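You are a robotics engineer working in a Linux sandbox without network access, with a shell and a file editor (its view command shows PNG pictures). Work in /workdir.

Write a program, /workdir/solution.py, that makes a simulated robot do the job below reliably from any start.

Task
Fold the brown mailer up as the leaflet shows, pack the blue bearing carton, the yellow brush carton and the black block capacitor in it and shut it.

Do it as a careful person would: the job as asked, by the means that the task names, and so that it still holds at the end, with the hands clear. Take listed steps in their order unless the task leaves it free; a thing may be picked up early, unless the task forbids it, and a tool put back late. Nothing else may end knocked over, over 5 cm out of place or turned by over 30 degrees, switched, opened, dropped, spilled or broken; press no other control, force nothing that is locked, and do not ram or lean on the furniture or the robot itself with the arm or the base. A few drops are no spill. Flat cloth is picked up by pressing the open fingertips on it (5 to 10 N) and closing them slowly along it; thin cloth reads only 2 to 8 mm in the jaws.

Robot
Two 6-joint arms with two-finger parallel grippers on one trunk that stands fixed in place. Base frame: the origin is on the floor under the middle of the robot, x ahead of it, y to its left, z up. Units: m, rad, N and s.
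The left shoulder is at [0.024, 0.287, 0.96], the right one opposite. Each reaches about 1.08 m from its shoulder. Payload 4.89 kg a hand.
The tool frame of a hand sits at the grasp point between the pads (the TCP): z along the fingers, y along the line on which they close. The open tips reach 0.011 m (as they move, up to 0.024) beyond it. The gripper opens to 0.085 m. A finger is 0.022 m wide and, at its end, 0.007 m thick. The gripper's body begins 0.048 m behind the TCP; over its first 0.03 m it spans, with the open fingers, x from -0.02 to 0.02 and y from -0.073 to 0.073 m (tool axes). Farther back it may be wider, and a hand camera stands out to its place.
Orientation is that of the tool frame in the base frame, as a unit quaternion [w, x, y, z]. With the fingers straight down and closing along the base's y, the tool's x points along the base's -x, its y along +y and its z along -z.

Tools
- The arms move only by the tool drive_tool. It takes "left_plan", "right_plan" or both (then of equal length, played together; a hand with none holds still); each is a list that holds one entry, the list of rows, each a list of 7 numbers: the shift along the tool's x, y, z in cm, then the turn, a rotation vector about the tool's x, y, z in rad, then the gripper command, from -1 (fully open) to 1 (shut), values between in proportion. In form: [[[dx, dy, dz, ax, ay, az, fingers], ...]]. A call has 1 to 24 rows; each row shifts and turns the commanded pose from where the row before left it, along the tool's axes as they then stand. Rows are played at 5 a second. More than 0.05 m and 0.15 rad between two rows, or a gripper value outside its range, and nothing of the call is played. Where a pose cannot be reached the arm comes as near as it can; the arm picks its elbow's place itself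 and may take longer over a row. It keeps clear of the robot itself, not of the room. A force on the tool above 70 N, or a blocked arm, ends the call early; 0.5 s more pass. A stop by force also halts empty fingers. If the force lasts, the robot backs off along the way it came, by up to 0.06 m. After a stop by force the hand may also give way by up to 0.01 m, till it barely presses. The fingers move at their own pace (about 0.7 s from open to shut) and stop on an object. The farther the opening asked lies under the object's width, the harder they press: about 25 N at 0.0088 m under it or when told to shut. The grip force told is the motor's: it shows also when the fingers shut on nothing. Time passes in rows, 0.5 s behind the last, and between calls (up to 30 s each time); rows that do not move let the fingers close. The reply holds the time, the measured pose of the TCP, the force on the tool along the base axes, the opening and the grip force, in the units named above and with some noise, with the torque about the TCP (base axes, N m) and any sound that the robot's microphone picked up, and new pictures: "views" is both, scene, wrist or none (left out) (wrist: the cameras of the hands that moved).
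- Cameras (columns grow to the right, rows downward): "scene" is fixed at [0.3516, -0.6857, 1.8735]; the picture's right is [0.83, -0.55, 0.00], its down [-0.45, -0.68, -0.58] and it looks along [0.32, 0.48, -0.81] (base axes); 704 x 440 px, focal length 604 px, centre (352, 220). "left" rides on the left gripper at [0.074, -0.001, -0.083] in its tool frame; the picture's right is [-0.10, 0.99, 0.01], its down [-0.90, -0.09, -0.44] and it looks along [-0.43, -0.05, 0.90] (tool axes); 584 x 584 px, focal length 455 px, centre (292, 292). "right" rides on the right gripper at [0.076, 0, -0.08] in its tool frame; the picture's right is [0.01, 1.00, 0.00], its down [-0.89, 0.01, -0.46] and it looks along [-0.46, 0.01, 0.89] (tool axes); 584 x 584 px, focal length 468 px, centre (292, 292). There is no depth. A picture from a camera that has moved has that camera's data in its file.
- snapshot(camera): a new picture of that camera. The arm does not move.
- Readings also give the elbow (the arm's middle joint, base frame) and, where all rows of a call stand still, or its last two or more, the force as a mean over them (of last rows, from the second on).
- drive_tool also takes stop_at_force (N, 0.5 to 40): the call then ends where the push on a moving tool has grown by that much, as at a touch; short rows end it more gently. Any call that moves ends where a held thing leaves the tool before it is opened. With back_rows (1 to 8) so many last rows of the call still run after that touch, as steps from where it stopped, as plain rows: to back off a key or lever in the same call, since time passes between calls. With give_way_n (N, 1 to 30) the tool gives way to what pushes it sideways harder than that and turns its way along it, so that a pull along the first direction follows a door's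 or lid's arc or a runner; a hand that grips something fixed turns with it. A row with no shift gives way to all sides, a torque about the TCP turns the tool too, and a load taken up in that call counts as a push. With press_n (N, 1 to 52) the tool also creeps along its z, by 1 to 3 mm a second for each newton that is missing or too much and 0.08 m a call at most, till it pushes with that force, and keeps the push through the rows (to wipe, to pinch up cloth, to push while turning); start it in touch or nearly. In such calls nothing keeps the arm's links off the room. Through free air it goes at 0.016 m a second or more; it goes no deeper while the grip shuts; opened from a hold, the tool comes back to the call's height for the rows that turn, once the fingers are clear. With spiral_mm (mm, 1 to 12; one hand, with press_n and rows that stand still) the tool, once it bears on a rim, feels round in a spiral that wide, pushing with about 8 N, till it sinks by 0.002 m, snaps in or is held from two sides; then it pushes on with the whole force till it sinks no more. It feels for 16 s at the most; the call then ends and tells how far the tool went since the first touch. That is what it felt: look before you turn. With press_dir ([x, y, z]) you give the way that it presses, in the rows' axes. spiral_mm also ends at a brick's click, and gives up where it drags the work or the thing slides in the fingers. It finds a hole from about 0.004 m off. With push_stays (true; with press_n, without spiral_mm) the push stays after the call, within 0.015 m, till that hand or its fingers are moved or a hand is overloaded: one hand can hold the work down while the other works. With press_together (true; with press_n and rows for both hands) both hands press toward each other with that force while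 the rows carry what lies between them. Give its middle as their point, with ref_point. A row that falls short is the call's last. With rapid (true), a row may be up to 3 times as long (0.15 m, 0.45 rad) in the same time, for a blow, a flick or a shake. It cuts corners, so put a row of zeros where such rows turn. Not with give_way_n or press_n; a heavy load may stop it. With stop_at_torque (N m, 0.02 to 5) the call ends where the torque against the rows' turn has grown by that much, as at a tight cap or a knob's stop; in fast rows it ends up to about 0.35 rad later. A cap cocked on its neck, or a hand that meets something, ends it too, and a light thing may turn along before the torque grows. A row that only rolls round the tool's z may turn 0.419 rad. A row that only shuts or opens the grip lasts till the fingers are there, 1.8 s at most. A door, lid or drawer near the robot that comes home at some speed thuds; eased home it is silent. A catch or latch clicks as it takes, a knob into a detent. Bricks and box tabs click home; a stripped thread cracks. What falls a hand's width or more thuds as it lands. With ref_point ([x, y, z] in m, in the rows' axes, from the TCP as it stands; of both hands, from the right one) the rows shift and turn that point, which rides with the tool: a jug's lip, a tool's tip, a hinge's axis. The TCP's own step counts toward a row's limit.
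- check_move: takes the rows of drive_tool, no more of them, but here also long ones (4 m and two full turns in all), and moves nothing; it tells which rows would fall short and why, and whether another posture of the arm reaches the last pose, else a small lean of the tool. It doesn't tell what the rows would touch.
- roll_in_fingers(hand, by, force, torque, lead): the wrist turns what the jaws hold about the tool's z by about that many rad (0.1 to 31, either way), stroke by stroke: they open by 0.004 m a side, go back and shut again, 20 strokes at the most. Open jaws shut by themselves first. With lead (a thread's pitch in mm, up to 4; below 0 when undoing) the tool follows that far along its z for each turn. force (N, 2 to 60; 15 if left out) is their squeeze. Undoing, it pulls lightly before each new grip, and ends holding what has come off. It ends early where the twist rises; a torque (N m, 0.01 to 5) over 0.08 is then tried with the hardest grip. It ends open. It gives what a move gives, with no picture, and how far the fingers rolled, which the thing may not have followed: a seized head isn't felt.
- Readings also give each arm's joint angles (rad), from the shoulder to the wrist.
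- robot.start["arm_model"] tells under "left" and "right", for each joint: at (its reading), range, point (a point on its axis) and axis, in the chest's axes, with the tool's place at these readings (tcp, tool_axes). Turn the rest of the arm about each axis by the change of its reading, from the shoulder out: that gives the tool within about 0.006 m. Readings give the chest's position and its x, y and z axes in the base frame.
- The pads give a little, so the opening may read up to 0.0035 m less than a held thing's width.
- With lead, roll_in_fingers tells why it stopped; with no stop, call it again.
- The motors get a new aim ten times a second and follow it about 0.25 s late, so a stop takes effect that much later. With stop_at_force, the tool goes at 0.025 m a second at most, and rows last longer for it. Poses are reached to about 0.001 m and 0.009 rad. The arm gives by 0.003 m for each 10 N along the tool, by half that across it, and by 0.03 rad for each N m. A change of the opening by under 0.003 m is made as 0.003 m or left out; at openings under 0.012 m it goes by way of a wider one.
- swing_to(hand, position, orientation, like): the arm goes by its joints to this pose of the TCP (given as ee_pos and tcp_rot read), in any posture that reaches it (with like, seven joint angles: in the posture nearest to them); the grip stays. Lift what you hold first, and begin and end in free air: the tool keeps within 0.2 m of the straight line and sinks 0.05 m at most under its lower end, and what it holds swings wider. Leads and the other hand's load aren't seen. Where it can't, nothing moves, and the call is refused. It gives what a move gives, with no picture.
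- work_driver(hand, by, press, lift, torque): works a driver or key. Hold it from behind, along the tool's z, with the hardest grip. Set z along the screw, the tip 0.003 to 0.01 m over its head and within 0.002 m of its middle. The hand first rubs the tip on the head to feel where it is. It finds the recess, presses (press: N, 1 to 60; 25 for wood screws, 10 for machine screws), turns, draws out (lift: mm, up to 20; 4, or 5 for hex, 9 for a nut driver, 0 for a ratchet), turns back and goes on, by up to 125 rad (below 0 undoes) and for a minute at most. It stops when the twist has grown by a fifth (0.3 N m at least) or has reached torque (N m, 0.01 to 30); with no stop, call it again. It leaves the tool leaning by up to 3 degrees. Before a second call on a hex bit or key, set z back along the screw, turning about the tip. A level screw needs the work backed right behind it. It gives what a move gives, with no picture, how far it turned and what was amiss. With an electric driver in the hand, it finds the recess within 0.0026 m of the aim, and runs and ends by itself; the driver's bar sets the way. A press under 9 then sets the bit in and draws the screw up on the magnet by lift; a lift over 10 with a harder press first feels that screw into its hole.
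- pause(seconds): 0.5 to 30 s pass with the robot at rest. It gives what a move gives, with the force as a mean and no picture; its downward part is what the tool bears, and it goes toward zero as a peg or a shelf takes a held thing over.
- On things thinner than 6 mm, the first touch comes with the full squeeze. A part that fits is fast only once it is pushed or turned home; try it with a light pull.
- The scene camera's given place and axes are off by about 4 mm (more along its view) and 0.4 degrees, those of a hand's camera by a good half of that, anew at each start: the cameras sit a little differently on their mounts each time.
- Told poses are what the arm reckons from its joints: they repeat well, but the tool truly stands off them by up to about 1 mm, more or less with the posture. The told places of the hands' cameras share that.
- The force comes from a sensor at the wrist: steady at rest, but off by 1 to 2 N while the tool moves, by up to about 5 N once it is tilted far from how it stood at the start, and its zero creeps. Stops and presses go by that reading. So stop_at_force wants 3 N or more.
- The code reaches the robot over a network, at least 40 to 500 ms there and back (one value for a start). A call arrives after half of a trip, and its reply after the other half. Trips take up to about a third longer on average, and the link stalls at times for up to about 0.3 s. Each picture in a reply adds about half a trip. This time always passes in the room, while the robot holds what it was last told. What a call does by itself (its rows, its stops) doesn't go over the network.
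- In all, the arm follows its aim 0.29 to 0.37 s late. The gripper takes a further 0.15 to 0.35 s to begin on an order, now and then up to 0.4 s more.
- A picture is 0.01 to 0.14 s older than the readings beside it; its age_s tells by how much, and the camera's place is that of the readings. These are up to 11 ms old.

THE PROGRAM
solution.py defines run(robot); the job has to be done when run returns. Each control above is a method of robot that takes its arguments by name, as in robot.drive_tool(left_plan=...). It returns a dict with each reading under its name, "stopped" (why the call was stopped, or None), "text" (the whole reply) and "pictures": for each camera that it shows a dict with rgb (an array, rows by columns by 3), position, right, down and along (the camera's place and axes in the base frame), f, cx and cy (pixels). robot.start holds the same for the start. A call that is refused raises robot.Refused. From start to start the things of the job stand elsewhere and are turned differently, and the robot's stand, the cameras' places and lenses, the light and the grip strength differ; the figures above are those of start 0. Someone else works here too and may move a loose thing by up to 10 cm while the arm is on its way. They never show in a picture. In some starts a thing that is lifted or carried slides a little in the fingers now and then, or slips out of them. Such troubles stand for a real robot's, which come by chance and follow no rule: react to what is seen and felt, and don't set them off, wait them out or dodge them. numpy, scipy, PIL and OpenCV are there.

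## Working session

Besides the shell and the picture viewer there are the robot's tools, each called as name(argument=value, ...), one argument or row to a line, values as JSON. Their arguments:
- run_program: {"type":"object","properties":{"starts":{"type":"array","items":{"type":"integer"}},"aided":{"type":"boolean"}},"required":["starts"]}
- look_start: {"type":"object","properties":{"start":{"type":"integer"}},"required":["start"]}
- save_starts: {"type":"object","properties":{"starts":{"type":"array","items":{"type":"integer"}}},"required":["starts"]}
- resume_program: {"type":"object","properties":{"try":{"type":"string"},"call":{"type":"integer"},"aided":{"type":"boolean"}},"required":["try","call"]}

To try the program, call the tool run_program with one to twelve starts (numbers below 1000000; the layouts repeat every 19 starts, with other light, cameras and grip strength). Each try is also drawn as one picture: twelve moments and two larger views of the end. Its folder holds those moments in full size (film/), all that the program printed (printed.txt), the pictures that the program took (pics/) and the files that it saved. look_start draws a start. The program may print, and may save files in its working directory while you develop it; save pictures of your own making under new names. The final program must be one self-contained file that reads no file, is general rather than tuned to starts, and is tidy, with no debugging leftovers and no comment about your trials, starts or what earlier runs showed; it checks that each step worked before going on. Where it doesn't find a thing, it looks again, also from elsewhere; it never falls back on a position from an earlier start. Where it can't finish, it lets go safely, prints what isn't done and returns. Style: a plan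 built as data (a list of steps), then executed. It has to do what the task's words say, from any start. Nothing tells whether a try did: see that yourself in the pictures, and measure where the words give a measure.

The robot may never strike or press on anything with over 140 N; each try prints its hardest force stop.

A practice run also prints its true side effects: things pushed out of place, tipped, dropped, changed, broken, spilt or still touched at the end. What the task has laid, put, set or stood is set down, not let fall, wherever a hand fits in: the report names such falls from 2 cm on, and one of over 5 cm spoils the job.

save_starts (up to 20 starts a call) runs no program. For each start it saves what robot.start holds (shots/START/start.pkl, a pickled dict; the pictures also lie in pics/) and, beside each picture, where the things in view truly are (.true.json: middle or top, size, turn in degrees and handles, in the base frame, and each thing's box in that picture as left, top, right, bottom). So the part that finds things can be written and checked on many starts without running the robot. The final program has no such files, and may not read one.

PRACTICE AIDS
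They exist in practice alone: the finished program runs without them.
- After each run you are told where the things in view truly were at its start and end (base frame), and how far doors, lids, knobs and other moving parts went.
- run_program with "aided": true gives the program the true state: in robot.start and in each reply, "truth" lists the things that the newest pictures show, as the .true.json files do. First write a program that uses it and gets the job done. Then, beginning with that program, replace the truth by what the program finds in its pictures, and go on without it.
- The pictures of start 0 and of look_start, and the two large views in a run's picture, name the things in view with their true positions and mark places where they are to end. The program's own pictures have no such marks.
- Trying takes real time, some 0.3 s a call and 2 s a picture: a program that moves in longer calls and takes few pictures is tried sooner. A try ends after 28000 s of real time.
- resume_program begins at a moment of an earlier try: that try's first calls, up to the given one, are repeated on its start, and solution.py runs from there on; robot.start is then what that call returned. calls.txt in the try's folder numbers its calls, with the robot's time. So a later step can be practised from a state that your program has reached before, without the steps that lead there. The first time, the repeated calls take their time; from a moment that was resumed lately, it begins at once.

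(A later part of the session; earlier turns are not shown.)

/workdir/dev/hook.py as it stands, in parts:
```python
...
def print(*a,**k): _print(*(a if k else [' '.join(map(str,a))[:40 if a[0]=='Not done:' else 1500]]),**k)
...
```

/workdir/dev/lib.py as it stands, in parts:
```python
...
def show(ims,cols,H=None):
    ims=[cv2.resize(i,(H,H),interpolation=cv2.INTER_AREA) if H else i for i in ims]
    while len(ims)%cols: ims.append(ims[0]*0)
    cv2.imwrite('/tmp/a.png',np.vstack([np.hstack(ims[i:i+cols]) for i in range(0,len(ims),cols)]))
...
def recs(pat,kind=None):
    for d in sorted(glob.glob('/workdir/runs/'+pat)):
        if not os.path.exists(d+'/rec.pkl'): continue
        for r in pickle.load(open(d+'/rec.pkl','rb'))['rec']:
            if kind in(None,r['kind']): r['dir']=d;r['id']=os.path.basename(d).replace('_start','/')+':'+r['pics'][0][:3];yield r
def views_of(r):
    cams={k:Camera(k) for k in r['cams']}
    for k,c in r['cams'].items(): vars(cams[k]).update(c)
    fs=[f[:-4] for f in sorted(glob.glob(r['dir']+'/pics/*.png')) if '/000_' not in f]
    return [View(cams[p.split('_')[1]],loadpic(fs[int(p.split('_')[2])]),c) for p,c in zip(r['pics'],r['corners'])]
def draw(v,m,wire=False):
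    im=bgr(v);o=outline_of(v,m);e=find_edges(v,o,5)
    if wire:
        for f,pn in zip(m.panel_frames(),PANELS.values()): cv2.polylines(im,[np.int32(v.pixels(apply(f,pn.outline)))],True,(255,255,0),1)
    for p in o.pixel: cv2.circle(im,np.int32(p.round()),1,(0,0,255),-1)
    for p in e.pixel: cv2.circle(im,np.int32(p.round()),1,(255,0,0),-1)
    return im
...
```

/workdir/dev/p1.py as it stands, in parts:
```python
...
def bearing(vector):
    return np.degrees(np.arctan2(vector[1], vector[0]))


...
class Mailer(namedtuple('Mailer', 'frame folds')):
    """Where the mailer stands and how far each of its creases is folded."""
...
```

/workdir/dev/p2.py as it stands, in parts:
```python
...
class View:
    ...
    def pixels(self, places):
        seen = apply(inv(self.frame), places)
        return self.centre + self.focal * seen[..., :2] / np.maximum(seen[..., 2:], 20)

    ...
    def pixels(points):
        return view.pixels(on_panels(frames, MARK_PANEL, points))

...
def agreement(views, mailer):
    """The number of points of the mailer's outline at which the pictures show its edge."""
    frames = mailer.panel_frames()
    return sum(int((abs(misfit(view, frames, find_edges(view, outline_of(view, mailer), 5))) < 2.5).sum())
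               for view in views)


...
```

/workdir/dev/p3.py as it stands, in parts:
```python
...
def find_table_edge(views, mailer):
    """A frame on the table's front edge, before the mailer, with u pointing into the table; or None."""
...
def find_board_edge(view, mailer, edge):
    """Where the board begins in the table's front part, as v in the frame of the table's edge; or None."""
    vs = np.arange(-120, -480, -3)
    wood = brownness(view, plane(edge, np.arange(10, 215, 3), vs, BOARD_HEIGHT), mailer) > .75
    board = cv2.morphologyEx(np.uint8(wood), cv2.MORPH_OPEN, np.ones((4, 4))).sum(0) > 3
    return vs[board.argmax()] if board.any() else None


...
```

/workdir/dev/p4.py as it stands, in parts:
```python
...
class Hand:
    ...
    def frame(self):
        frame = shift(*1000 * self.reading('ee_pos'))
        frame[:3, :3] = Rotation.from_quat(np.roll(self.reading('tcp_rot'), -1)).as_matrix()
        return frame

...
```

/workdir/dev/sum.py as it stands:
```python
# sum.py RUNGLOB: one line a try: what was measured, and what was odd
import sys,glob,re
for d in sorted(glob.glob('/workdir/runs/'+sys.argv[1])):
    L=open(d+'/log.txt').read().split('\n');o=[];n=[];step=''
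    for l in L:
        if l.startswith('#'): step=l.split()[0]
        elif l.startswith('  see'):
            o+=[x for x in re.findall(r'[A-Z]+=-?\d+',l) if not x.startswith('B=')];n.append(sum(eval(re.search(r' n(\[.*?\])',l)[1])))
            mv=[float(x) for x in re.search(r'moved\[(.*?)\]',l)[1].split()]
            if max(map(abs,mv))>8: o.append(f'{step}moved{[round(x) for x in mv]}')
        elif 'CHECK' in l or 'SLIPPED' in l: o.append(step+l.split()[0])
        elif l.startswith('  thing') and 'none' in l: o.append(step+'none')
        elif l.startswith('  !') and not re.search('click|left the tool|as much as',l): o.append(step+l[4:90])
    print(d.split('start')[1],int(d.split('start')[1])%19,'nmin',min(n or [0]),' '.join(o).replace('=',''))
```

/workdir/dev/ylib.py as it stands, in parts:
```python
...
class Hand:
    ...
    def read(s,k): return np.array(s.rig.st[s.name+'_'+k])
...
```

run_program(
  starts=[1995,1997,1999,2002,2005,2013],
)

```text
start 1995: the program ran to its end; ended at 604 s after 302 calls; force stops 0; side effects: none; picture: runs/053_start1995/film.png
truly, at the start (base frame, m): brown mailer middle [0.726, 0.012, 0.729], turned -86.0 degrees; blue bearing carton middle [0.72, -0.328, 0.745], turned 178.0 degrees; brown mailer inside top [0.73, 0.012, 0.731], turned -86.0 degrees; yellow brush carton middle [0.824, -0.337, 0.745], turned -48.0 degrees; black block capacitor middle [0.916, -0.324, 0.746], turned -79.0 degrees; brown mailer left front ear middle [0.643, 0.119, 0.729], turned to -0.0 degrees (shut 90.0, open 0.0); brown mailer front wall middle [0.649, 0.007, 0.729], turned to -0.0 degrees (shut 90.0, open 0.0); brown mailer left outer wall middle [0.717, 0.146, 0.729], turned to -0.0 degrees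 (shut 90.0, open 0.0); brown mailer left wall top middle [0.714, 0.184, 0.729], turned to -0.0 degrees (shut 90.0, open 0.0); brown mailer left back ear middle [0.793, 0.13, 0.729], turned to 0.0 degrees (shut 90.0, open 0.0); brown mailer left inner wall middle [0.711, 0.222, 0.729], turned to -0.0 degrees (shut 90.0, open 0.0); brown mailer back wall middle [0.803, 0.017, 0.729], turned to -0.0 degrees (shut 90.0, open 0.0); brown mailer right front ear middle [0.658, -0.106, 0.729], turned to -0.0 degrees (shut 90.0, open 0.0); brown mailer right inner wall middle [0.74, -0.198, 0.729], turned to -0.0 degrees (shut 90.0, open 0.0); order board middle [0.816, -0.325, 0.733], turned -95.0 degrees; brown mailer right outer wall middle [0.735, -0.122, 0.729], turned to -0.0 degrees (shut 90.0, open 0.0)
truly, at the end (base frame, m): brown mailer middle [0.663, 0.01, 0.729], turned -89.0 degrees; blue bearing carton middle [0.72, -0.326, 0.745], turned 177.0 degrees; brown mailer inside top [0.667, 0.01, 0.731], turned -89.0 degrees; yellow brush carton middle [0.667, 0.065, 0.739], turned 1.0 degrees; black block capacitor middle [0.668, -0.038, 0.739], turned -180.0 degrees; brown mailer left wall top middle [0.662, 0.106, 0.8], turned to 90.3 degrees (shut 90.0, open 0.0); brown mailer left lid wing middle [0.758, 0.124, 0.823], turned to 0.0 degrees (shut 90.0, open 0.0); brown mailer left outer wall middle [0.661, 0.109, 0.765], turned to 89.6 degrees (shut 90.0, open 0.0); brown mailer left front ear middle [0.638, 0.105, 0.763], turned to 89.3 degrees (shut 90.0, open 0.0); brown mailer left back ear middle [0.704, 0.106, 0.768], turned to 89.1 degrees (shut 90.0, open 0.0); brown mailer lid middle [0.761, 0.012, 0.825], turned to -0.5 degrees (shut 90.0, open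 0.0); brown mailer tuck flap middle [0.797, 0.013, 0.887], turned to 0.1 degrees (shut 90.0, open 0.0); brown mailer front wall middle [0.621, 0.01, 0.765], turned to 89.3 degrees (shut 90.0, open 0.0); brown mailer back wall middle [0.723, 0.011, 0.76], turned to 59.7 degrees (shut 90.0, open 0.0); brown mailer right wall top middle [0.665, -0.085, 0.8], turned to 94.1 degrees (shut 90.0, open 0.0); order board middle [0.816, -0.325, 0.733], turned -95.0 degrees
truly, parts that move: brown mailer left front ear turns from 90 (shut) to 0 (open) degrees: -0 at the start, -0 to 131.6 on the way, 89.3 at the end; brown mailer front wall turns from 90 (shut) to 0 (open) degrees: -0 at the start, -0 to 115.6 on the way, 89.3 at the end; brown mailer left outer wall turns from 90 (shut) to 0 (open) degrees: -0 at the start, -0.1 to 90.3 on the way, 89.6 at the end; brown mailer left wall top turns from 90 (shut) to 0 (open) degrees: -0 at the start, -0 to 99.6 on the way, 90.3 at the end; brown mailer left back ear turns from 90 (shut) to 0 (open) degrees: 0 at the start, 0 to 131.1 on the way, 89.1 at the end; brown mailer left inner wall turns from 90 (shut) to 0 (open) degrees: -0 at the start, -0 to 109.7 on the way, 89.1 at the end; brown mailer back wall turns from 90 (shut) to 0 (open) degrees: -0 at the start, -0 to 118.4 on the way, 59.7 at the end; brown mailer right front ear turns from 90 (shut) to 0 (open) degrees: -0 at the start, -0 to 136.8 on the way, 89.3 at the end
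check failed in pack the black block capacitor
slipped in pack the black block capacitor
check failed in pack the blue bearing carton
check failed in pack the blue bearing carton
check failed in pack the blue bearing carton
check failed in pack the blue bearing carton
Stopped at "pack the blue bearing carton": its check failed.
Not done: pack the blue bearing carton;

start 1997: the program ran to its end; ended at 678 s after 346 calls; force stops 0; side effects: none; picture: runs/053_start1997/film.png
truly, at the start (base frame, m): brown mailer middle [0.754, 0.079, 0.734], turned -93.0 degrees; blue bearing carton middle [0.751, -0.232, 0.75], turned 27.0 degrees; brown mailer inside top [0.758, 0.079, 0.736], turned -93.0 degrees; yellow brush carton middle [0.865, -0.22, 0.75], turned -170.0 degrees; black block capacitor middle [0.938, -0.157, 0.75], turned 130.0 degrees; brown mailer left front ear middle [0.684, 0.196, 0.734], turned to -0.0 degrees (shut 90.0, open 0.0); brown mailer left outer wall middle [0.76, 0.213, 0.734], turned to -0.0 degrees (shut 90.0, open 0.0); brown mailer front wall middle [0.677, 0.083, 0.734], turned to -0.0 degrees (shut 90.0, open 0.0); brown mailer left wall top middle [0.763, 0.252, 0.734], turned to -0.0 degrees (shut 90.0, open 0.0); brown mailer right inner wall middle [0.743, -0.131, 0.734], turned to -0.0 degrees (shut 90.0, open 0.0); brown mailer left inner wall middle [0.764, 0.29, 0.734], turned to -0.0 degrees (shut 90.0, open 0.0); order board middle [0.855, -0.201, 0.738], turned -71.0 degrees; brown mailer right wall top middle [0.745, -0.093, 0.734], turned to -0.0 degrees (shut 90.0, open 0.0); brown mailer left back ear middle [0.834, 0.188, 0.734], turned to 0.0 degrees (shut 90.0, open 0.0); brown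 mailer right outer wall middle [0.747, -0.054, 0.734], turned to -0.0 degrees (shut 90.0, open 0.0); brown mailer right front ear middle [0.673, -0.029, 0.734], turned to -0.0 degrees (shut 90.0, open 0.0)
truly, at the end (base frame, m): brown mailer middle [0.685, 0.014, 0.734], turned -84.0 degrees; brown mailer left wall top middle [0.675, 0.109, 0.805], turned to 94.6 degrees (shut 90.0, open 0.0); brown mailer right wall top middle [0.694, -0.081, 0.805], turned to 94.6 degrees (shut 90.0, open 0.0); brown mailer left lid wing middle [0.679, 0.101, 0.779], turned to 89.6 degrees (shut 90.0, open 0.0); brown mailer right lid wing middle [0.697, -0.073, 0.779], turned to 89.2 degrees (shut 90.0, open 0.0); brown mailer left outer wall middle [0.675, 0.112, 0.77], turned to 89.6 degrees (shut 90.0, open 0.0); brown mailer right outer wall middle [0.695, -0.084, 0.77], turned to 89.6 degrees (shut 90.0, open 0.0); brown mailer left inner wall middle [0.675, 0.105, 0.77], turned to 84.8 degrees (shut 90.0, open 0.0); brown mailer left front ear middle [0.651, 0.106, 0.768], turned to 89.3 degrees (shut 90.0, open 0.0); brown mailer right front ear middle [0.67, -0.083, 0.768], turned to 89.3 degrees (shut 90.0, open 0.0); brown mailer right inner wall middle [0.694, -0.077, 0.77], turned to 84.8 degrees (shut 90.0, open 0.0); brown mailer lid middle [0.685, 0.014, 0.804], turned to 91.2 degrees (shut 90.0, open 0.0); brown mailer tuck flap middle [0.646, 0.01, 0.77], turned to 88.5 degrees (shut 90.0, open 0.0); brown mailer front wall middle [0.643, 0.01, 0.77], turned to 89.3 degrees (shut 90.0, open 0.0); brown mailer back wall middle [0.725, 0.018, 0.77], turned to 91.1 degrees (shut 90.0, open 0.0); order board middle [0.855, -0.201, 0.738], turned -71.0 degrees
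truly, parts that move: brown mailer left front ear turns from 90 (shut) to 0 (open) degrees: -0 at the start, -0 to 135.3 on the way, 89.3 at the end; brown mailer left outer wall turns from 90 (shut) to 0 (open) degrees: -0 at the start, -0.2 to 90.3 on the way, 89.6 at the end; brown mailer front wall turns from 90 (shut) to 0 (open) degrees: -0 at the start, -0 to 114.5 on the way, 89.3 at the end; brown mailer left wall top turns from 90 (shut) to 0 (open) degrees: -0 at the start, -0 to 99.8 on the way, 94.6 at the end; brown mailer right inner wall turns from 90 (shut) to 0 (open) degrees: -0 at the start, -0 to 109.6 on the way, 84.8 at the end; brown mailer left inner wall turns from 90 (shut) to 0 (open) degrees: -0 at the start, -0 to 100.1 on the way, 84.8 at the end; brown mailer right wall top turns from 90 (shut) to 0 (open) degrees: -0 at the start, -0 to 99.7 on the way, 94.6 at the end; brown mailer left back ear turns from 90 (shut) to 0 (open) degrees: 0 at the start, 0 to 129.4 on the way, 89.3 at the end
The mailer is folded, packed and shut.

start 1999: the program ran to its end; ended at 46 s after 31 calls; force stops 0; side effects: none; picture: runs/053_start1999/film.png
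truly, at the start (base frame, m): brown mailer middle [0.735, 0.082, 0.729], turned -75.0 degrees; blue bearing carton middle [0.788, -0.203, 0.744], turned 150.0 degrees; brown mailer inside top [0.739, 0.083, 0.73], turned -75.0 degrees; yellow brush carton middle [0.859, -0.19, 0.744], turned -74.0 degrees; black block capacitor middle [0.958, -0.197, 0.744], turned 23.0 degrees; brown mailer left front ear middle [0.633, 0.172, 0.729], turned to -0.0 degrees (shut 90.0, open 0.0); brown mailer left wall top middle [0.69, 0.249, 0.729], turned to -0.0 degrees (shut 90.0, open 0.0); brown mailer left inner wall middle [0.681, 0.285, 0.729], turned to -0.0 degrees (shut 90.0, open 0.0); brown mailer left outer wall middle [0.7, 0.211, 0.729], turned to -0.0 degrees (shut 90.0, open 0.0); brown mailer front wall middle [0.661, 0.062, 0.729], turned to -0.0 degrees (shut 90.0, open 0.0); brown mailer left back ear middle [0.779, 0.21, 0.729], turned to 0.0 degrees (shut 90.0, open 0.0); brown mailer back wall middle [0.809, 0.102, 0.729], turned to -0.0 degrees (shut 90.0, open 0.0); brown mailer right inner wall middle [0.789, -0.122, 0.729], turned to -0.0 degrees (shut 90.0, open 0.0); order board middle [0.884, -0.203, 0.732], turned -76.0 degrees; brown mailer left lid wing middle [0.852, 0.228, 0.729], turned to 0.0 degrees (shut 90.0, open 0.0); brown mailer right front ear middle [0.691, -0.047, 0.729], turned to -0.0 degrees (shut 90.0, open 0.0)
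truly, at the end (base frame, m): brown mailer middle [0.735, 0.082, 0.729], turned -75.0 degrees; blue bearing carton middle [0.788, -0.203, 0.744], turned 150.0 degrees; brown mailer inside top [0.739, 0.083, 0.73], turned -75.0 degrees; yellow brush carton middle [0.859, -0.19, 0.744], turned -74.0 degrees; black block capacitor middle [0.958, -0.197, 0.744], turned 23.0 degrees; brown mailer left front ear middle [0.633, 0.172, 0.729], turned to -0.0 degrees (shut 90.0, open 0.0); brown mailer left outer wall middle [0.7, 0.211, 0.729], turned to -0.0 degrees (shut 90.0, open 0.0); brown mailer left wall top middle [0.69, 0.249, 0.729], turned to -0.0 degrees (shut 90.0, open 0.0); brown mailer right front ear middle [0.691, -0.047, 0.729], turned to -0.0 degrees (shut 90.0, open 0.0); brown mailer left inner wall middle [0.681, 0.285, 0.729], turned to -0.0 degrees (shut 90.0, open 0.0); brown mailer left back ear middle [0.779, 0.21, 0.729], turned to 0.0 degrees (shut 90.0, open 0.0); brown mailer front wall middle [0.661, 0.062, 0.729], turned to -0.0 degrees (shut 90.0, open 0.0); brown mailer right wall top middle [0.779, -0.085, 0.729], turned to -0.0 degrees (shut 90.0, open 0.0); brown mailer right outer wall middle [0.769, -0.048, 0.729], turned to -0.0 degrees (shut 90.0, open 0.0); brown mailer right inner wall middle [0.789, -0.122, 0.729], turned to -0.0 degrees (shut 90.0, open 0.0); brown mailer back wall middle [0.809, 0.102, 0.729], turned to -0.0 degrees (shut 90.0, open 0.0)
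truly, parts that move: brown mailer left front ear turns from 90 (shut) to 0 (open) degrees: -0 at the start, -0 to -0 on the way, -0 at the end; brown mailer left wall top turns from 90 (shut) to 0 (open) degrees: -0 at the start, -0 to -0 on the way, -0 at the end; brown mailer left inner wall turns from 90 (shut) to 0 (open) degrees: -0 at the start, -0 to -0 on the way, -0 at the end; brown mailer left outer wall turns from 90 (shut) to 0 (open) degrees: -0 at the start, -0 to -0 on the way, -0 at the end; brown mailer front wall turns from 90 (shut) to 0 (open) degrees: -0 at the start, -0 to -0 on the way, -0 at the end; brown mailer left back ear turns from 90 (shut) to 0 (open) degrees: 0 at the start, 0 to 0 on the way, 0 at the end; brown mailer back wall turns from 90 (shut) to 0 (open) degrees: -0 at the start, -0 to -0 on the way, -0 at the end; brown mailer right inner wall turns from 90 (shut) to 0 (open) degrees: -0 at the start, -0 to -0 on the way, -0 at the end
check failed in survey the table
check failed in survey the table
check failed in survey the table
Stopped at "survey the table": its check failed.
Not done: survey the table; slide the fr

start 2002: the program ran to its end; ended at 702 s after 341 calls; force stops 0; side effects: none; picture: runs/053_start2002/film.png
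truly, at the start (base frame, m): brown mailer middle [0.765, 0.004, 0.724], turned -87.0 degrees; blue bearing carton middle [0.914, -0.302, 0.739], turned -17.0 degrees; brown mailer inside top [0.769, 0.005, 0.725], turned -87.0 degrees; yellow brush carton middle [0.834, -0.303, 0.739], turned 126.0 degrees; black block capacitor middle [0.714, -0.306, 0.739], turned 180.0 degrees; brown mailer left front ear middle [0.684, 0.113, 0.724], turned to -0.0 degrees (shut 90.0, open 0.0); brown mailer front wall middle [0.689, 0.0, 0.724], turned to -0.0 degrees (shut 90.0, open 0.0); brown mailer left outer wall middle [0.758, 0.138, 0.724], turned to -0.0 degrees (shut 90.0, open 0.0); brown mailer left wall top middle [0.756, 0.177, 0.724], turned to -0.0 degrees (shut 90.0, open 0.0); brown mailer left inner wall middle [0.754, 0.215, 0.724], turned to -0.0 degrees (shut 90.0, open 0.0); brown mailer right front ear middle [0.696, -0.112, 0.724], turned to -0.0 degrees (shut 90.0, open 0.0); order board middle [0.818, -0.305, 0.727], turned 98.0 degrees; brown mailer left back ear middle [0.834, 0.121, 0.724], turned to 0.0 degrees (shut 90.0, open 0.0); brown mailer right inner wall middle [0.777, -0.206, 0.724], turned to -0.0 degrees (shut 90.0, open 0.0); brown mailer right wall top middle [0.775, -0.168, 0.724], turned to -0.0 degrees (shut 90.0, open 0.0); brown mailer back wall middle [0.842, 0.009, 0.724], turned to -0.0 degrees (shut 90.0, open 0.0)
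truly, at the end (base frame, m): brown mailer middle [0.732, -0.062, 0.724], turned -90.0 degrees; brown mailer right wall top middle [0.732, -0.158, 0.794], turned to 94.3 degrees (shut 90.0, open 0.0); brown mailer left wall top middle [0.731, 0.033, 0.794], turned to 94.4 degrees (shut 90.0, open 0.0); brown mailer right lid wing middle [0.735, -0.149, 0.769], turned to 91.3 degrees (shut 90.0, open 0.0); brown mailer left lid wing middle [0.735, 0.025, 0.769], turned to 89.2 degrees (shut 90.0, open 0.0); brown mailer right outer wall middle [0.732, -0.161, 0.759], turned to 89.6 degrees (shut 90.0, open 0.0); brown mailer right inner wall middle [0.732, -0.154, 0.76], turned to 85.1 degrees (shut 90.0, open 0.0); brown mailer right front ear middle [0.708, -0.158, 0.758], turned to 89.3 degrees (shut 90.0, open 0.0); brown mailer left outer wall middle [0.731, 0.036, 0.759], turned to 89.6 degrees (shut 90.0, open 0.0); brown mailer left inner wall middle [0.731, 0.029, 0.76], turned to 85.0 degrees (shut 90.0, open 0.0); brown mailer left front ear middle [0.707, 0.033, 0.758], turned to 89.3 degrees (shut 90.0, open 0.0); brown mailer lid middle [0.732, -0.062, 0.793], turned to 90.8 degrees (shut 90.0, open 0.0); brown mailer tuck flap middle [0.693, -0.062, 0.76], turned to 88.8 degrees (shut 90.0, open 0.0); brown mailer front wall middle [0.69, -0.062, 0.759], turned to 89.3 degrees (shut 90.0, open 0.0); brown mailer back wall middle [0.773, -0.062, 0.759], turned to 91.1 degrees (shut 90.0, open 0.0); order board middle [0.818, -0.305, 0.727], turned 98.0 degrees
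truly, parts that move: brown mailer left front ear turns from 90 (shut) to 0 (open) degrees: -0 at the start, -0 to 136.8 on the way, 89.3 at the end; brown mailer front wall turns from 90 (shut) to 0 (open) degrees: -0 at the start, -0 to 116.3 on the way, 89.3 at the end; brown mailer left outer wall turns from 90 (shut) to 0 (open) degrees: -0 at the start, -0 to 90.3 on the way, 89.6 at the end; brown mailer left wall top turns from 90 (shut) to 0 (open) degrees: -0 at the start, -0 to 99.8 on the way, 94.4 at the end; brown mailer left inner wall turns from 90 (shut) to 0 (open) degrees: -0 at the start, -0 to 109.4 on the way, 85 at the end; brown mailer right front ear turns from 90 (shut) to 0 (open) degrees: -0 at the start, -0 to 136 on the way, 89.3 at the end; brown mailer left back ear turns from 90 (shut) to 0 (open) degrees: 0 at the start, 0 to 124.7 on the way, 89.3 at the end; brown mailer right inner wall turns from 90 (shut) to 0 (open) degrees: -0 at the start, -0 to 109.8 on the way, 85.1 at the end
The mailer is folded, packed and shut.

start 2005: the program ran to its end; ended at 740 s after 345 calls; force stops 0; side effects: none; picture: runs/053_start2005/film.png
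truly, at the start (base frame, m): brown mailer middle [0.769, 0.075, 0.726], turned -100.0 degrees; blue bearing carton middle [0.77, -0.243, 0.741], turned -86.0 degrees; brown mailer inside top [0.773, 0.074, 0.728], turned -100.0 degrees; yellow brush carton middle [0.856, -0.246, 0.741], turned 108.0 degrees; black block capacitor middle [0.962, -0.205, 0.741], turned -97.0 degrees; brown mailer right inner wall middle [0.731, -0.133, 0.726], turned to -0.0 degrees (shut 90.0, open 0.0); brown mailer left front ear middle [0.716, 0.199, 0.726], turned to -0.0 degrees (shut 90.0, open 0.0); brown mailer right wall top middle [0.738, -0.095, 0.726], turned to -0.0 degrees (shut 90.0, open 0.0); brown mailer right front ear middle [0.675, -0.023, 0.726], turned to -0.0 degrees (shut 90.0, open 0.0); brown mailer front wall middle [0.694, 0.089, 0.726], turned to -0.0 degrees (shut 90.0, open 0.0); brown mailer right outer wall middle [0.745, -0.057, 0.726], turned to -0.0 degrees (shut 90.0, open 0.0); brown mailer left outer wall middle [0.794, 0.206, 0.726], turned to -0.0 degrees (shut 90.0, open 0.0); brown mailer left wall top middle [0.801, 0.245, 0.726], turned to -0.0 degrees (shut 90.0, open 0.0); order board middle [0.87, -0.227, 0.729], turned -88.0 degrees; brown mailer left inner wall middle [0.807, 0.282, 0.726], turned to -0.0 degrees (shut 90.0, open 0.0); brown mailer right back ear middle [0.823, -0.05, 0.726], turned to 0.0 degrees (shut 90.0, open 0.0)
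truly, at the end (base frame, m): brown mailer middle [0.733, 0.007, 0.726], turned -91.0 degrees; brown mailer right wall top middle [0.732, -0.088, 0.797], turned to 94.5 degrees (shut 90.0, open 0.0); brown mailer left wall top middle [0.735, 0.102, 0.797], turned to 94.4 degrees (shut 90.0, open 0.0); brown mailer right lid wing middle [0.735, -0.08, 0.771], turned to 90.3 degrees (shut 90.0, open 0.0); brown mailer left lid wing middle [0.738, 0.095, 0.771], turned to 89.2 degrees (shut 90.0, open 0.0); brown mailer right outer wall middle [0.732, -0.091, 0.762], turned to 89.6 degrees (shut 90.0, open 0.0); brown mailer left outer wall middle [0.735, 0.106, 0.762], turned to 89.6 degrees (shut 90.0, open 0.0); brown mailer right front ear middle [0.708, -0.087, 0.76], turned to 89.3 degrees (shut 90.0, open 0.0); brown mailer right inner wall middle [0.732, -0.084, 0.762], turned to 84.9 degrees (shut 90.0, open 0.0); brown mailer left inner wall middle [0.735, 0.099, 0.762], turned to 85.0 degrees (shut 90.0, open 0.0); brown mailer left front ear middle [0.711, 0.103, 0.76], turned to 89.3 degrees (shut 90.0, open 0.0); brown mailer lid middle [0.734, 0.007, 0.796], turned to 90.9 degrees (shut 90.0, open 0.0); brown mailer tuck flap middle [0.694, 0.008, 0.762], turned to 88.8 degrees (shut 90.0, open 0.0); brown mailer front wall middle [0.691, 0.008, 0.761], turned to 89.3 degrees (shut 90.0, open 0.0); brown mailer back wall middle [0.774, 0.007, 0.762], turned to 91.1 degrees (shut 90.0, open 0.0); order board middle [0.87, -0.227, 0.729], turned -88.0 degrees
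truly, parts that move: brown mailer right inner wall turns from 90 (shut) to 0 (open) degrees: -0 at the start, -0 to 99.2 on the way, 84.9 at the end; brown mailer left front ear turns from 90 (shut) to 0 (open) degrees: -0 at the start, -0 to 132.1 on the way, 89.3 at the end; brown mailer right wall top turns from 90 (shut) to 0 (open) degrees: -0 at the start, -0 to 99.7 on the way, 94.5 at the end; brown mailer right front ear turns from 90 (shut) to 0 (open) degrees: -0 at the start, -0 to 133 on the way, 89.3 at the end; brown mailer front wall turns from 90 (shut) to 0 (open) degrees: -0 at the start, -0 to 114.6 on the way, 89.3 at the end; brown mailer right outer wall turns from 90 (shut) to 0 (open) degrees: -0 at the start, -0 to 90 on the way, 89.6 at the end; brown mailer left outer wall turns from 90 (shut) to 0 (open) degrees: -0 at the start, -0.1 to 90.3 on the way, 89.6 at the end; brown mailer left wall top turns from 90 (shut) to 0 (open) degrees: -0 at the start, -0 to 99.8 on the way, 94.4 at the end
The mailer is folded, packed and shut.

start 2013: the program ran to its end; ended at 776 s after 364 calls; force stops 0; side effects: none; picture: runs/053_start2013/film.png
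truly, at the start (base frame, m): brown mailer middle [0.703, -0.012, 0.723], turned -92.0 degrees; blue bearing carton middle [0.658, -0.334, 0.738], turned -78.0 degrees; brown mailer inside top [0.707, -0.012, 0.724], turned -92.0 degrees; yellow brush carton middle [0.749, -0.313, 0.739], turned 95.0 degrees; black block capacitor middle [0.841, -0.274, 0.739], turned -54.0 degrees; brown mailer left front ear middle [0.632, 0.104, 0.723], turned to -0.0 degrees (shut 90.0, open 0.0); brown mailer front wall middle [0.626, -0.009, 0.723], turned to -0.0 degrees (shut 90.0, open 0.0); brown mailer right inner wall middle [0.695, -0.222, 0.723], turned to -0.0 degrees (shut 90.0, open 0.0); brown mailer left outer wall middle [0.708, 0.122, 0.723], turned to -0.0 degrees (shut 90.0, open 0.0); order board middle [0.762, -0.315, 0.726], turned -77.0 degrees; brown mailer left wall top middle [0.71, 0.161, 0.723], turned to -0.0 degrees (shut 90.0, open 0.0); brown mailer left inner wall middle [0.711, 0.199, 0.723], turned to -0.0 degrees (shut 90.0, open 0.0); brown mailer right wall top middle [0.696, -0.184, 0.723], turned to -0.0 degrees (shut 90.0, open 0.0); brown mailer right front ear middle [0.624, -0.121, 0.723], turned to -0.0 degrees (shut 90.0, open 0.0); brown mailer left back ear middle [0.782, 0.098, 0.723], turned to 0.0 degrees (shut 90.0, open 0.0); brown mailer right outer wall middle [0.698, -0.145, 0.723], turned to -0.0 degrees (shut 90.0, open 0.0)
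truly, at the end (base frame, m): brown mailer middle [0.678, -0.068, 0.723], turned -92.0 degrees; blue bearing carton middle [0.681, -0.068, 0.732], turned -92.0 degrees; brown mailer inside top [0.682, -0.069, 0.724], turned -92.0 degrees; yellow brush carton middle [0.683, -0.014, 0.733], turned -2.0 degrees; black block capacitor middle [0.68, -0.118, 0.733], turned -2.0 degrees; brown mailer left wall top middle [0.681, 0.027, 0.794], turned to 93.9 degrees (shut 90.0, open 0.0); brown mailer left lid wing middle [0.684, 0.018, 0.768], turned to 90.8 degrees (shut 90.0, open 0.0); brown mailer left outer wall middle [0.682, 0.03, 0.759], turned to 89.6 degrees (shut 90.0, open 0.0); brown mailer left inner wall middle [0.681, 0.023, 0.759], turned to 85.5 degrees (shut 90.0, open 0.0); brown mailer lid middle [0.679, -0.068, 0.793], turned to 90.8 degrees (shut 90.0, open 0.0); brown mailer right wall top middle [0.676, -0.164, 0.794], turned to 94.1 degrees (shut 90.0, open 0.0); brown mailer tuck flap middle [0.64, -0.067, 0.759], turned to 88.9 degrees (shut 90.0, open 0.0); brown mailer front wall middle [0.637, -0.067, 0.758], turned to 89.3 degrees (shut 90.0, open 0.0); brown mailer back wall middle [0.719, -0.07, 0.758], turned to 91.0 degrees (shut 90.0, open 0.0); brown mailer right lid wing middle [0.679, -0.156, 0.768], turned to 89.2 degrees (shut 90.0, open 0.0); brown mailer right outer wall middle [0.675, -0.167, 0.759], turned to 89.6 degrees (shut 90.0, open 0.0)
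truly, parts that move: brown mailer left front ear turns from 90 (shut) to 0 (open) degrees: -0 at the start, -0 to 134.8 on the way, 89.3 at the end; brown mailer front wall turns from 90 (shut) to 0 (open) degrees: -0 at the start, -0 to 116.1 on the way, 89.3 at the end; brown mailer right inner wall turns from 90 (shut) to 0 (open) degrees: -0 at the start, -0 to 109.5 on the way, 85.3 at the end; brown mailer left outer wall turns from 90 (shut) to 0 (open) degrees: -0 at the start, -0 to 90.3 on the way, 89.6 at the end; brown mailer left wall top turns from 90 (shut) to 0 (open) degrees: -0 at the start, -0 to 99.7 on the way, 93.9 at the end; brown mailer left inner wall turns from 90 (shut) to 0 (open) degrees: -0 at the start, -0 to 109.7 on the way, 85.5 at the end; brown mailer right wall top turns from 90 (shut) to 0 (open) degrees: -0 at the start, -0 to 99.9 on the way, 94.1 at the end; brown mailer right front ear turns from 90 (shut) to 0 (open) degrees: -0 at the start, -0 to 136.5 on the way, 89.3 at the end
check failed in pack the black block capacitor
slipped in pack the black block capacitor
Stopped at "shut the lid": the mailer cannot be seen.
Not done: shut the lid; press the lid ho
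```

```bash
cd /workdir; python3 dev/sum.py '053*'; sed -n '/^#21/,$p' runs/053_start1995/log.txt | sed 's/L\[[^R]*R/R/; s/  */ /g; s/stopped in row/row/; s/the force on the tool changed.*/TOUCH/' | cut -c1-110
```

```text
1995 0 nmin 210 #3moved[9, -1, 1] LBE72 LFE68 RBE68 RFE70 RO46 RO88 LO38 LO90 F88 #21CHECK #21SLIPPED #22CHECK #22CHECK #22CHECK #22CHECK
1997 2 nmin 217 #3moved[19, -6, -3] LBE72 LFE72 RBE70 RFE69 RO45 RO88 LO38 LO88 F88 RW86 LW87 T26 T56 L90 T87 L90
1999 4 nmin 579 #2CHECK #2CHECK #2CHECK
2002 7 nmin 197 LBE70 LFE70 RBE72 RFE72 RO38 RO88 LO45 LO88 F88 RW90 LW87 T27 T57 L90 T87 L90
2005 10 nmin 147 #3moved[14, -5, -3] LBE74 LFE70 RBE70 RFE70 RO45 RO88 LO38 LO90 F88 RW87 LW87 T27 T57 L98 T78 L94
2013 18 nmin 23 LBE72 LFE72 RBE70 RFE69 RO46 RO88 LO38 LO88 F88 #21CHECK #21SLIPPED RW88 LW88 T28 T57 L96 T81 L96 T81 L94 T93
#21 pack the black block capacitor call 206 t 423.5
 . 207 R[ -10.7 -219.4 220.3] F[-0.1 -0.1 0. ] w84.9 g0
 . 208 R[ -80.8 -335.7 260.3] F[ 0.5 -0. 0. ] w84.9 g0
 thing 209_right_52 black [324.3 -63.4 9.5] 45x30 c0.85
 . 210 R[ 244.1 -339.4 118.7] F[-0.1 0.3 -0.1] w84.9 g0
 hover 44x30 c0.48 None
 . 212 R[ 244.2 -339.5 107.7] F[0. 0.3 0. ] w44.1 g0
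 . 213 R[ 248. -337.1 40.2] F[-0.4 -0.3 0.4] w44.1 g0
 . 214 R[ 247.9 -337.4 24.5] F[-0.6 0.2 1.4] w44.1 g0
 ! 214 ['row 8 (right hand): TOUCH
 . 215 R[ 248.6 -338. 160.4] F[-0.1 -0.1 -0.2] w44.1 g0
 CHECK FAILED
 . 216 R[ 248.7 -337.9 160.5] F[-0.2 -0.5 -0.3] w44.1 g0
 . 217 R[ -80.4 -335.9 258.8] F[ 0.1 -0.2 -0.7] w85.2 g0
 thing 218_right_54 black [296.1 -52.4 9.5] 44x29 c0.99
 . 219 R[ 216.8 -328.2 116.3] F[ 0.2 -0. 0.1] w85.2 g0
 hover 44x30 c0.47 None
 . 221 R[ 216.8 -328.3 105.3] F[ 0.2 -0.2 0. ] w44.1 g0
 . 222 R[ 220.3 -327. 38.6] F[-0.7 -0.3 0.3] w44.1 g0
 . 223 R[ 220.2 -327.5 16.7] F[-0.1 0.1 -0.1] w44.1 g0
 . 224 R[ 220.2 -327.5 15.2] F[-0.3 -0.1 0.2] w30.3 g24
 . 225 R[ 220.2 -327.5 15.2] F[-0.5 -0.3 0.4] w30.3 g24
 . 226 R[ 220.2 -327.3 40.4] F[-0.5 0.3 -0.4] w24.9 g0
 ! 226 ['row 4 (right hand): the held thing left the tool; the commanded pose is now the measured one']
 SLIPPED
 . 227 R[ 220.2 -327.3 40.4] F[-0.6 0.6 -0.2] w24.9 g0
 . 228 R[ -80.2 -336.1 260.4] F[ 0.3 -0.5 -0.4] w85.2 g0
 thing 229_right_56 black [292.6 -50.8 9.5] 46x30 c0.94
 . 230 R[ 213.4 -326.6 117.9] F[-0.3 -0.1 0.3] w85.2 g0
 hover 44x30 c0.56 None
 . 232 R[ 213.2 -326.7 106.8] F[ 0.1 -0.1 0.4] w44.1 g0
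 . 233 R[ 215.9 -325. 39.4] F[-0.6 0.4 0.3] w44.1 g0
 . 234 R[ 216.3 -325.1 17.4] F[-0.3 0. 0.9] w44.1 g0
 . 235 R[ 216.4 -325. 16.1] F[-0. -0.1 0.3] w30.3 g19
 . 236 R[ 216.4 -325. 16.1] F[0.2 0.1 0.3] w30.3 g19
 . 237 R[ 216.3 -324.9 41.3] F[-0. -0.4 -0.4] w30.3 g19
 . 238 R[ -15. -180.2 45.2] F[-0.2 -0.5 0. ] w30.3 g19
 see 239 moved[ 0.1 0.2 -0. ] n[176, 160] 1s B=61
 . 241 R[ -14.9 -180.6 45.3] F[-0.8 0. 0. ] w30.3 g18
 offset -0.25 242 None
 . 243 R[ 2.5 -1.1 92.7] F[-0. -0.3 -0.7] w30.3 g19
 . 244 R[ 2.5 -46.6 62.9] F[-0.5 -0.5 -1. ] w30.3 g19
 . 245 R[ 2.4 -48.2 29.6] F[ 0.2 -1.1 -1.2] w30.3 g20
 . 246 R[ 2.6 -48.3 15. ] F[-0.2 -0.8 -0.9] w30.3 g18
 ! 246 ['row 9 (right hand): TOUCH
 . 247 R[ 2.6 -48. 15.7] F[-0.3 -0.7 -1.3] w37.5 g0
 . 248 R[ 2.6 -48. 15.7] F[-0.5 -0.6 -1. ] w37.5 g0
 . 249 R[ 2.4 -0.5 105.5] F[-0.2 0.1 -0.6] w37.5 g0
 . 250 R[ 25. -0.9 130.1] F[-0.1 0.3 0.2] w85.2 g0
 in tray True 1 [ 53.9 -48.5]
 . 252 R[ -9. -221.4 219.5] F[0.2 0.3 0.2] w85.2 g0
#22 pack the blue bearing carton call 252 t 518.2
 . 253 R[ -9.5 -221.3 220. ] F[-0.1 0. -0.3] w85.2 g0
 . 254 R[ -79.4 -337.3 260.3] F[-0.3 0.1 -0.3] w85.2 g0
 thing 255_right_62 blue [129.6 -64.4 9.5] 44x43 c0.87
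 . 256 R[ 50.1 -341. 115.3] F[-0.1 0.5 0.6] w85.2 g0
 hover 44x48 c0.71 None
 . 258 R[ 49.9 -341. 107.8] F[-0. -0.1 0.3] w62.1 g0
 . 259 R[ 48.6 -338.3 40.1] F[ 0.2 -0. 0.5] w62.1 g0
 . 260 R[ 49. -338.4 18.8] F[-0.4 -0.2 0.7] w62.1 g0
 . 261 R[ 48.9 -338.7 14.5] F[-0. -0.4 0.6] w44.1 g0
 . 262 R[ 48.9 -338.6 14.5] F[-0.1 -0.5 1.1] w44.1 g1
 . 263 R[ 49. -338.5 18. ] F[-0.1 -0.3 0.6] w62.1 g0
 . 264 R[ 48.8 -338.8 161.5] F[-0.1 -0.2 -0.4] w62.1 g0
 CHECK FAILED
 . 265 R[ 48.8 -339.2 161.5] F[-0.1 0.4 -0.1] w62.1 g0
 . 266 R[ -79.1 -336.8 259.9] F[ 0.1 -0.5 0. ] w85.2 g0
 thing 267_right_64 blue [129.8 -63. 9.5] 44x44 c0.86
 . 268 R[ 50.4 -339.5 114.5] F[-0.4 -0.1 0.6] w85.2 g0
 hover 44x48 c0.73 None
 . 270 R[ 50.2 -339.4 107.2] F[-0.5 -0.1 0.5] w62.4 g0
 . 271 R[ 49.7 -338.1 40. ] F[-0.6 0.6 0.4] w62.4 g0
 . 272 R[ 49.8 -337.9 18.2] F[-0.5 0.3 0.2] w62.4 g0
 . 273 R[ 49.8 -337.9 14.5] F[-0.4 0.2 0.1] w44.1 g0
 . 274 R[ 49.8 -337.9 14.5] F[-0.7 0.4 0.3] w44.1 g0
 . 275 R[ 49.8 -337.9 18. ] F[-0.3 0.2 0.2] w62.1 g0
 . 276 R[ 49.6 -338.4 161.3] F[-0.5 -0.3 -0.4] w62.1 g0
 CHECK FAILED
 . 277 R[ 49.7 -338.6 161.2] F[-0.6 -0.1 -0.1] w62.1 g0
 . 278 R[ -78.6 -337.7 259.4] F[ 0.2 -0.5 -0.5] w85.2 g0
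 thing 279_right_66 blue [130.1 -62.6 9.5] 43x43 c0.87
 . 280 R[ 50.9 -338.9 114.6] F[-0. -0.3 0.3] w85.2 g0
 hover 44x48 c0.72 None
 . 282 R[ 50.8 -339.1 107.3] F[-0.1 -0.4 0.4] w62.4 g0
 . 283 R[ 48.6 -337.8 40. ] F[-0.1 -0.1 0.7] w62.4 g0
 . 284 R[ 49.1 -337.9 18.4] F[-0.3 -0.1 0.1] w62.4 g0
 . 285 R[ 49.1 -338. 14.8] F[-0.3 -0.3 0.3] w44.1 g1
 . 286 R[ 49.1 -338. 14.8] F[-0.2 -0.3 0.4] w44.1 g1
 . 287 R[ 49.1 -337.9 18.3] F[-0.3 0. 0.1] w62.1 g0
 . 288 R[ 49.2 -337.9 161.5] F[ 0. 0. -0.6] w62.1 g0
 CHECK FAILED
 . 289 R[ 49.1 -337.9 161.3] F[-0.3 -0.1 -0.5] w62.1 g0
 . 290 R[ -78.9 -337.2 259.4] F[ 0.6 -0.6 0. ] w85.2 g0
 thing 291_right_68 blue [129.9 -62.3 9.5] 43x43 c0.86
 . 292 R[ 50.7 -338.5 115. ] F[-0.4 0.3 0.2] w85.2 g0
 hover 44x48 c0.72 None
 . 294 R[ 50.1 -339.1 106.7] F[-0.4 0.1 0.2] w62.1 g0
 . 295 R[ 47.8 -337.6 39.5] F[-0.2 0.4 0.3] w62.1 g0
 . 296 R[ 48.7 -337.7 18.3] F[-0.8 0.5 0.3] w62.1 g0
 . 297 R[ 48.6 -337.7 14.8] F[-0.6 0.4 0.4] w44.1 g1
 . 298 R[ 48.6 -337.7 14.8] F[-0.3 0.1 0.2] w44.1 g1
 . 299 R[ 48.7 -337.7 18.3] F[-0.5 0.4 0.5] w62.1 g0
 . 300 R[ 49.4 -337.9 161.2] F[-0.2 -0.3 -0.3] w62.1 g0
 CHECK FAILED
 . 301 R[ 49.4 -337.9 164.3] F[ 0. 0.1 -0.1] w72.0 g0
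 . 302 R[ 49.1 -337.7 253.5] F[-0.5 0.1 -0.1] w72.0 g0
END 302 604.0
```

```bash
cd /workdir && grep -v "^    \." runs/053_start1999/log.txt | cut -c1-150; grep -v "^    \." runs/053_start2013/log.txt | tail -12 | cut -c1-150; grep -B4 SLIPPED runs/053_start2013/log.txt | sed 's/L\[[^R]*R/R/; s/  */ /g' | cut -c1-100; cat > /tmp/t12.py <<'E'
exec(open('/workdir/dev/lib.py').read())
ims=[]
r=next(recs('053_start1999','edge'));V=views_of(r);m=Mailer(*r['mailer']);e=find_table_edge(V,m);print(e is not None and(e[:3,3],bearing(e[:2,0]),find_board_edge(V[1],m,e)),[agreement([v],m) for v in V],[(v.camera.card,v.camera.table) for v in V])
ims+=[draw(v,m) for v in V];ims.append(ims[0]*0)
r=[r for r in recs('053_start2013','track') if r['step']=='shut the lid'][0];V=views_of(r);m=Mailer(*r['prior']);print([(v.camera.card,v.camera.table) for v in V])
ims+=[draw(v,m) for v in V];c=V[0].pixels(m.frame[:3,3]);ims[3]=cv2.getRectSubPix(ims[3],(250,250),c)
show(ims,3,500)
E
python3 /tmp/t12.py
```

```text
#0 find the flat mailer call 0 t 0.0
#1 feel the height of the table call 3 t 0.0
  ! 6 ['stopped in row 20 (left hand): the force on the tool changed by as much as was asked; the commanded pose now l']
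#2 survey the table call 7 t 16.5
  see 013 moved[ 0.3 -0.9  0. ] n[332, 244, 3] 3s B=0
  CHECK FAILED
  see 021 moved[-0.   0.1  0. ] n[333, 254, 15] 2s B=0
  CHECK FAILED
  see 029 moved[ 0.4  0.  -0. ] n[333, 253, 13] 2s B=0
  CHECK FAILED
END 31 45.3
  see 316 moved[-0.2  0.  -0.1] n[39, 165] 1s B=90 LW=88
#29 hold the tray by its side wall call 317 t 659.7
  see 322 moved[0.1 0.2 0.1] n[15, 228, 64] 2s B=90
#30 bend the tuck flap call 326 t 677.4
  see 336 moved[ 0.7 -1.2 -0.5] n[11, 87] 2s B=89 T=28
#31 crease the tuck flap call 337 t 696.7
  see 343 moved[ 0.2 -2.4 -0. ] n[25, 59] 2s B=89 T=57
#32 shut the lid call 344 t 715.7
  see 355 moved[-3.4  1.9  2.5] n[7, 16] 4s B=90 L=96 T=81
  see 358 moved[-0.2  1.4 -0.2] n[28, 28] 4s B=90 L=96 T=81
  see 361 moved[-0.4 -1.4  0.2] n[7, 28] 4s B=91 L=94 T=93
END 364 775.7
 . 217 R[ 155.8 -320.5 15.9] F[-0.6 0.2 -0.4] w33.6 g23
 . 218 R[ 155.6 -320.9 41. ] F[-0.3 0.1 -0.9] w33.6 g23
 . 219 R[ -14.5 -180.3 44.8] F[-0.5 0.2 -0.1] w28.0 g0
 ! 219 ['stopped in row 14 (right hand): the held thing left the tool; the commanded pose is now the
 SLIPPED
(array([625.59,  73.43, 726.65]), np.float64(4.5), np.int64(-249)) [250, 9] [(array([ 0.32, -0.37], dtype=float32), array([-0.04, -0.36], dtype=float32)), (array([ 0.18, -0.3 ]), array([-0.18, -0.2 ]))]
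[(array([ 0.23, -0.27], dtype=float32), array([-0.18, -0.14], dtype=float32)), (array([ 0.15, -0.24], dtype=float32), array([-0.14, -0.12], dtype=float32))]
```

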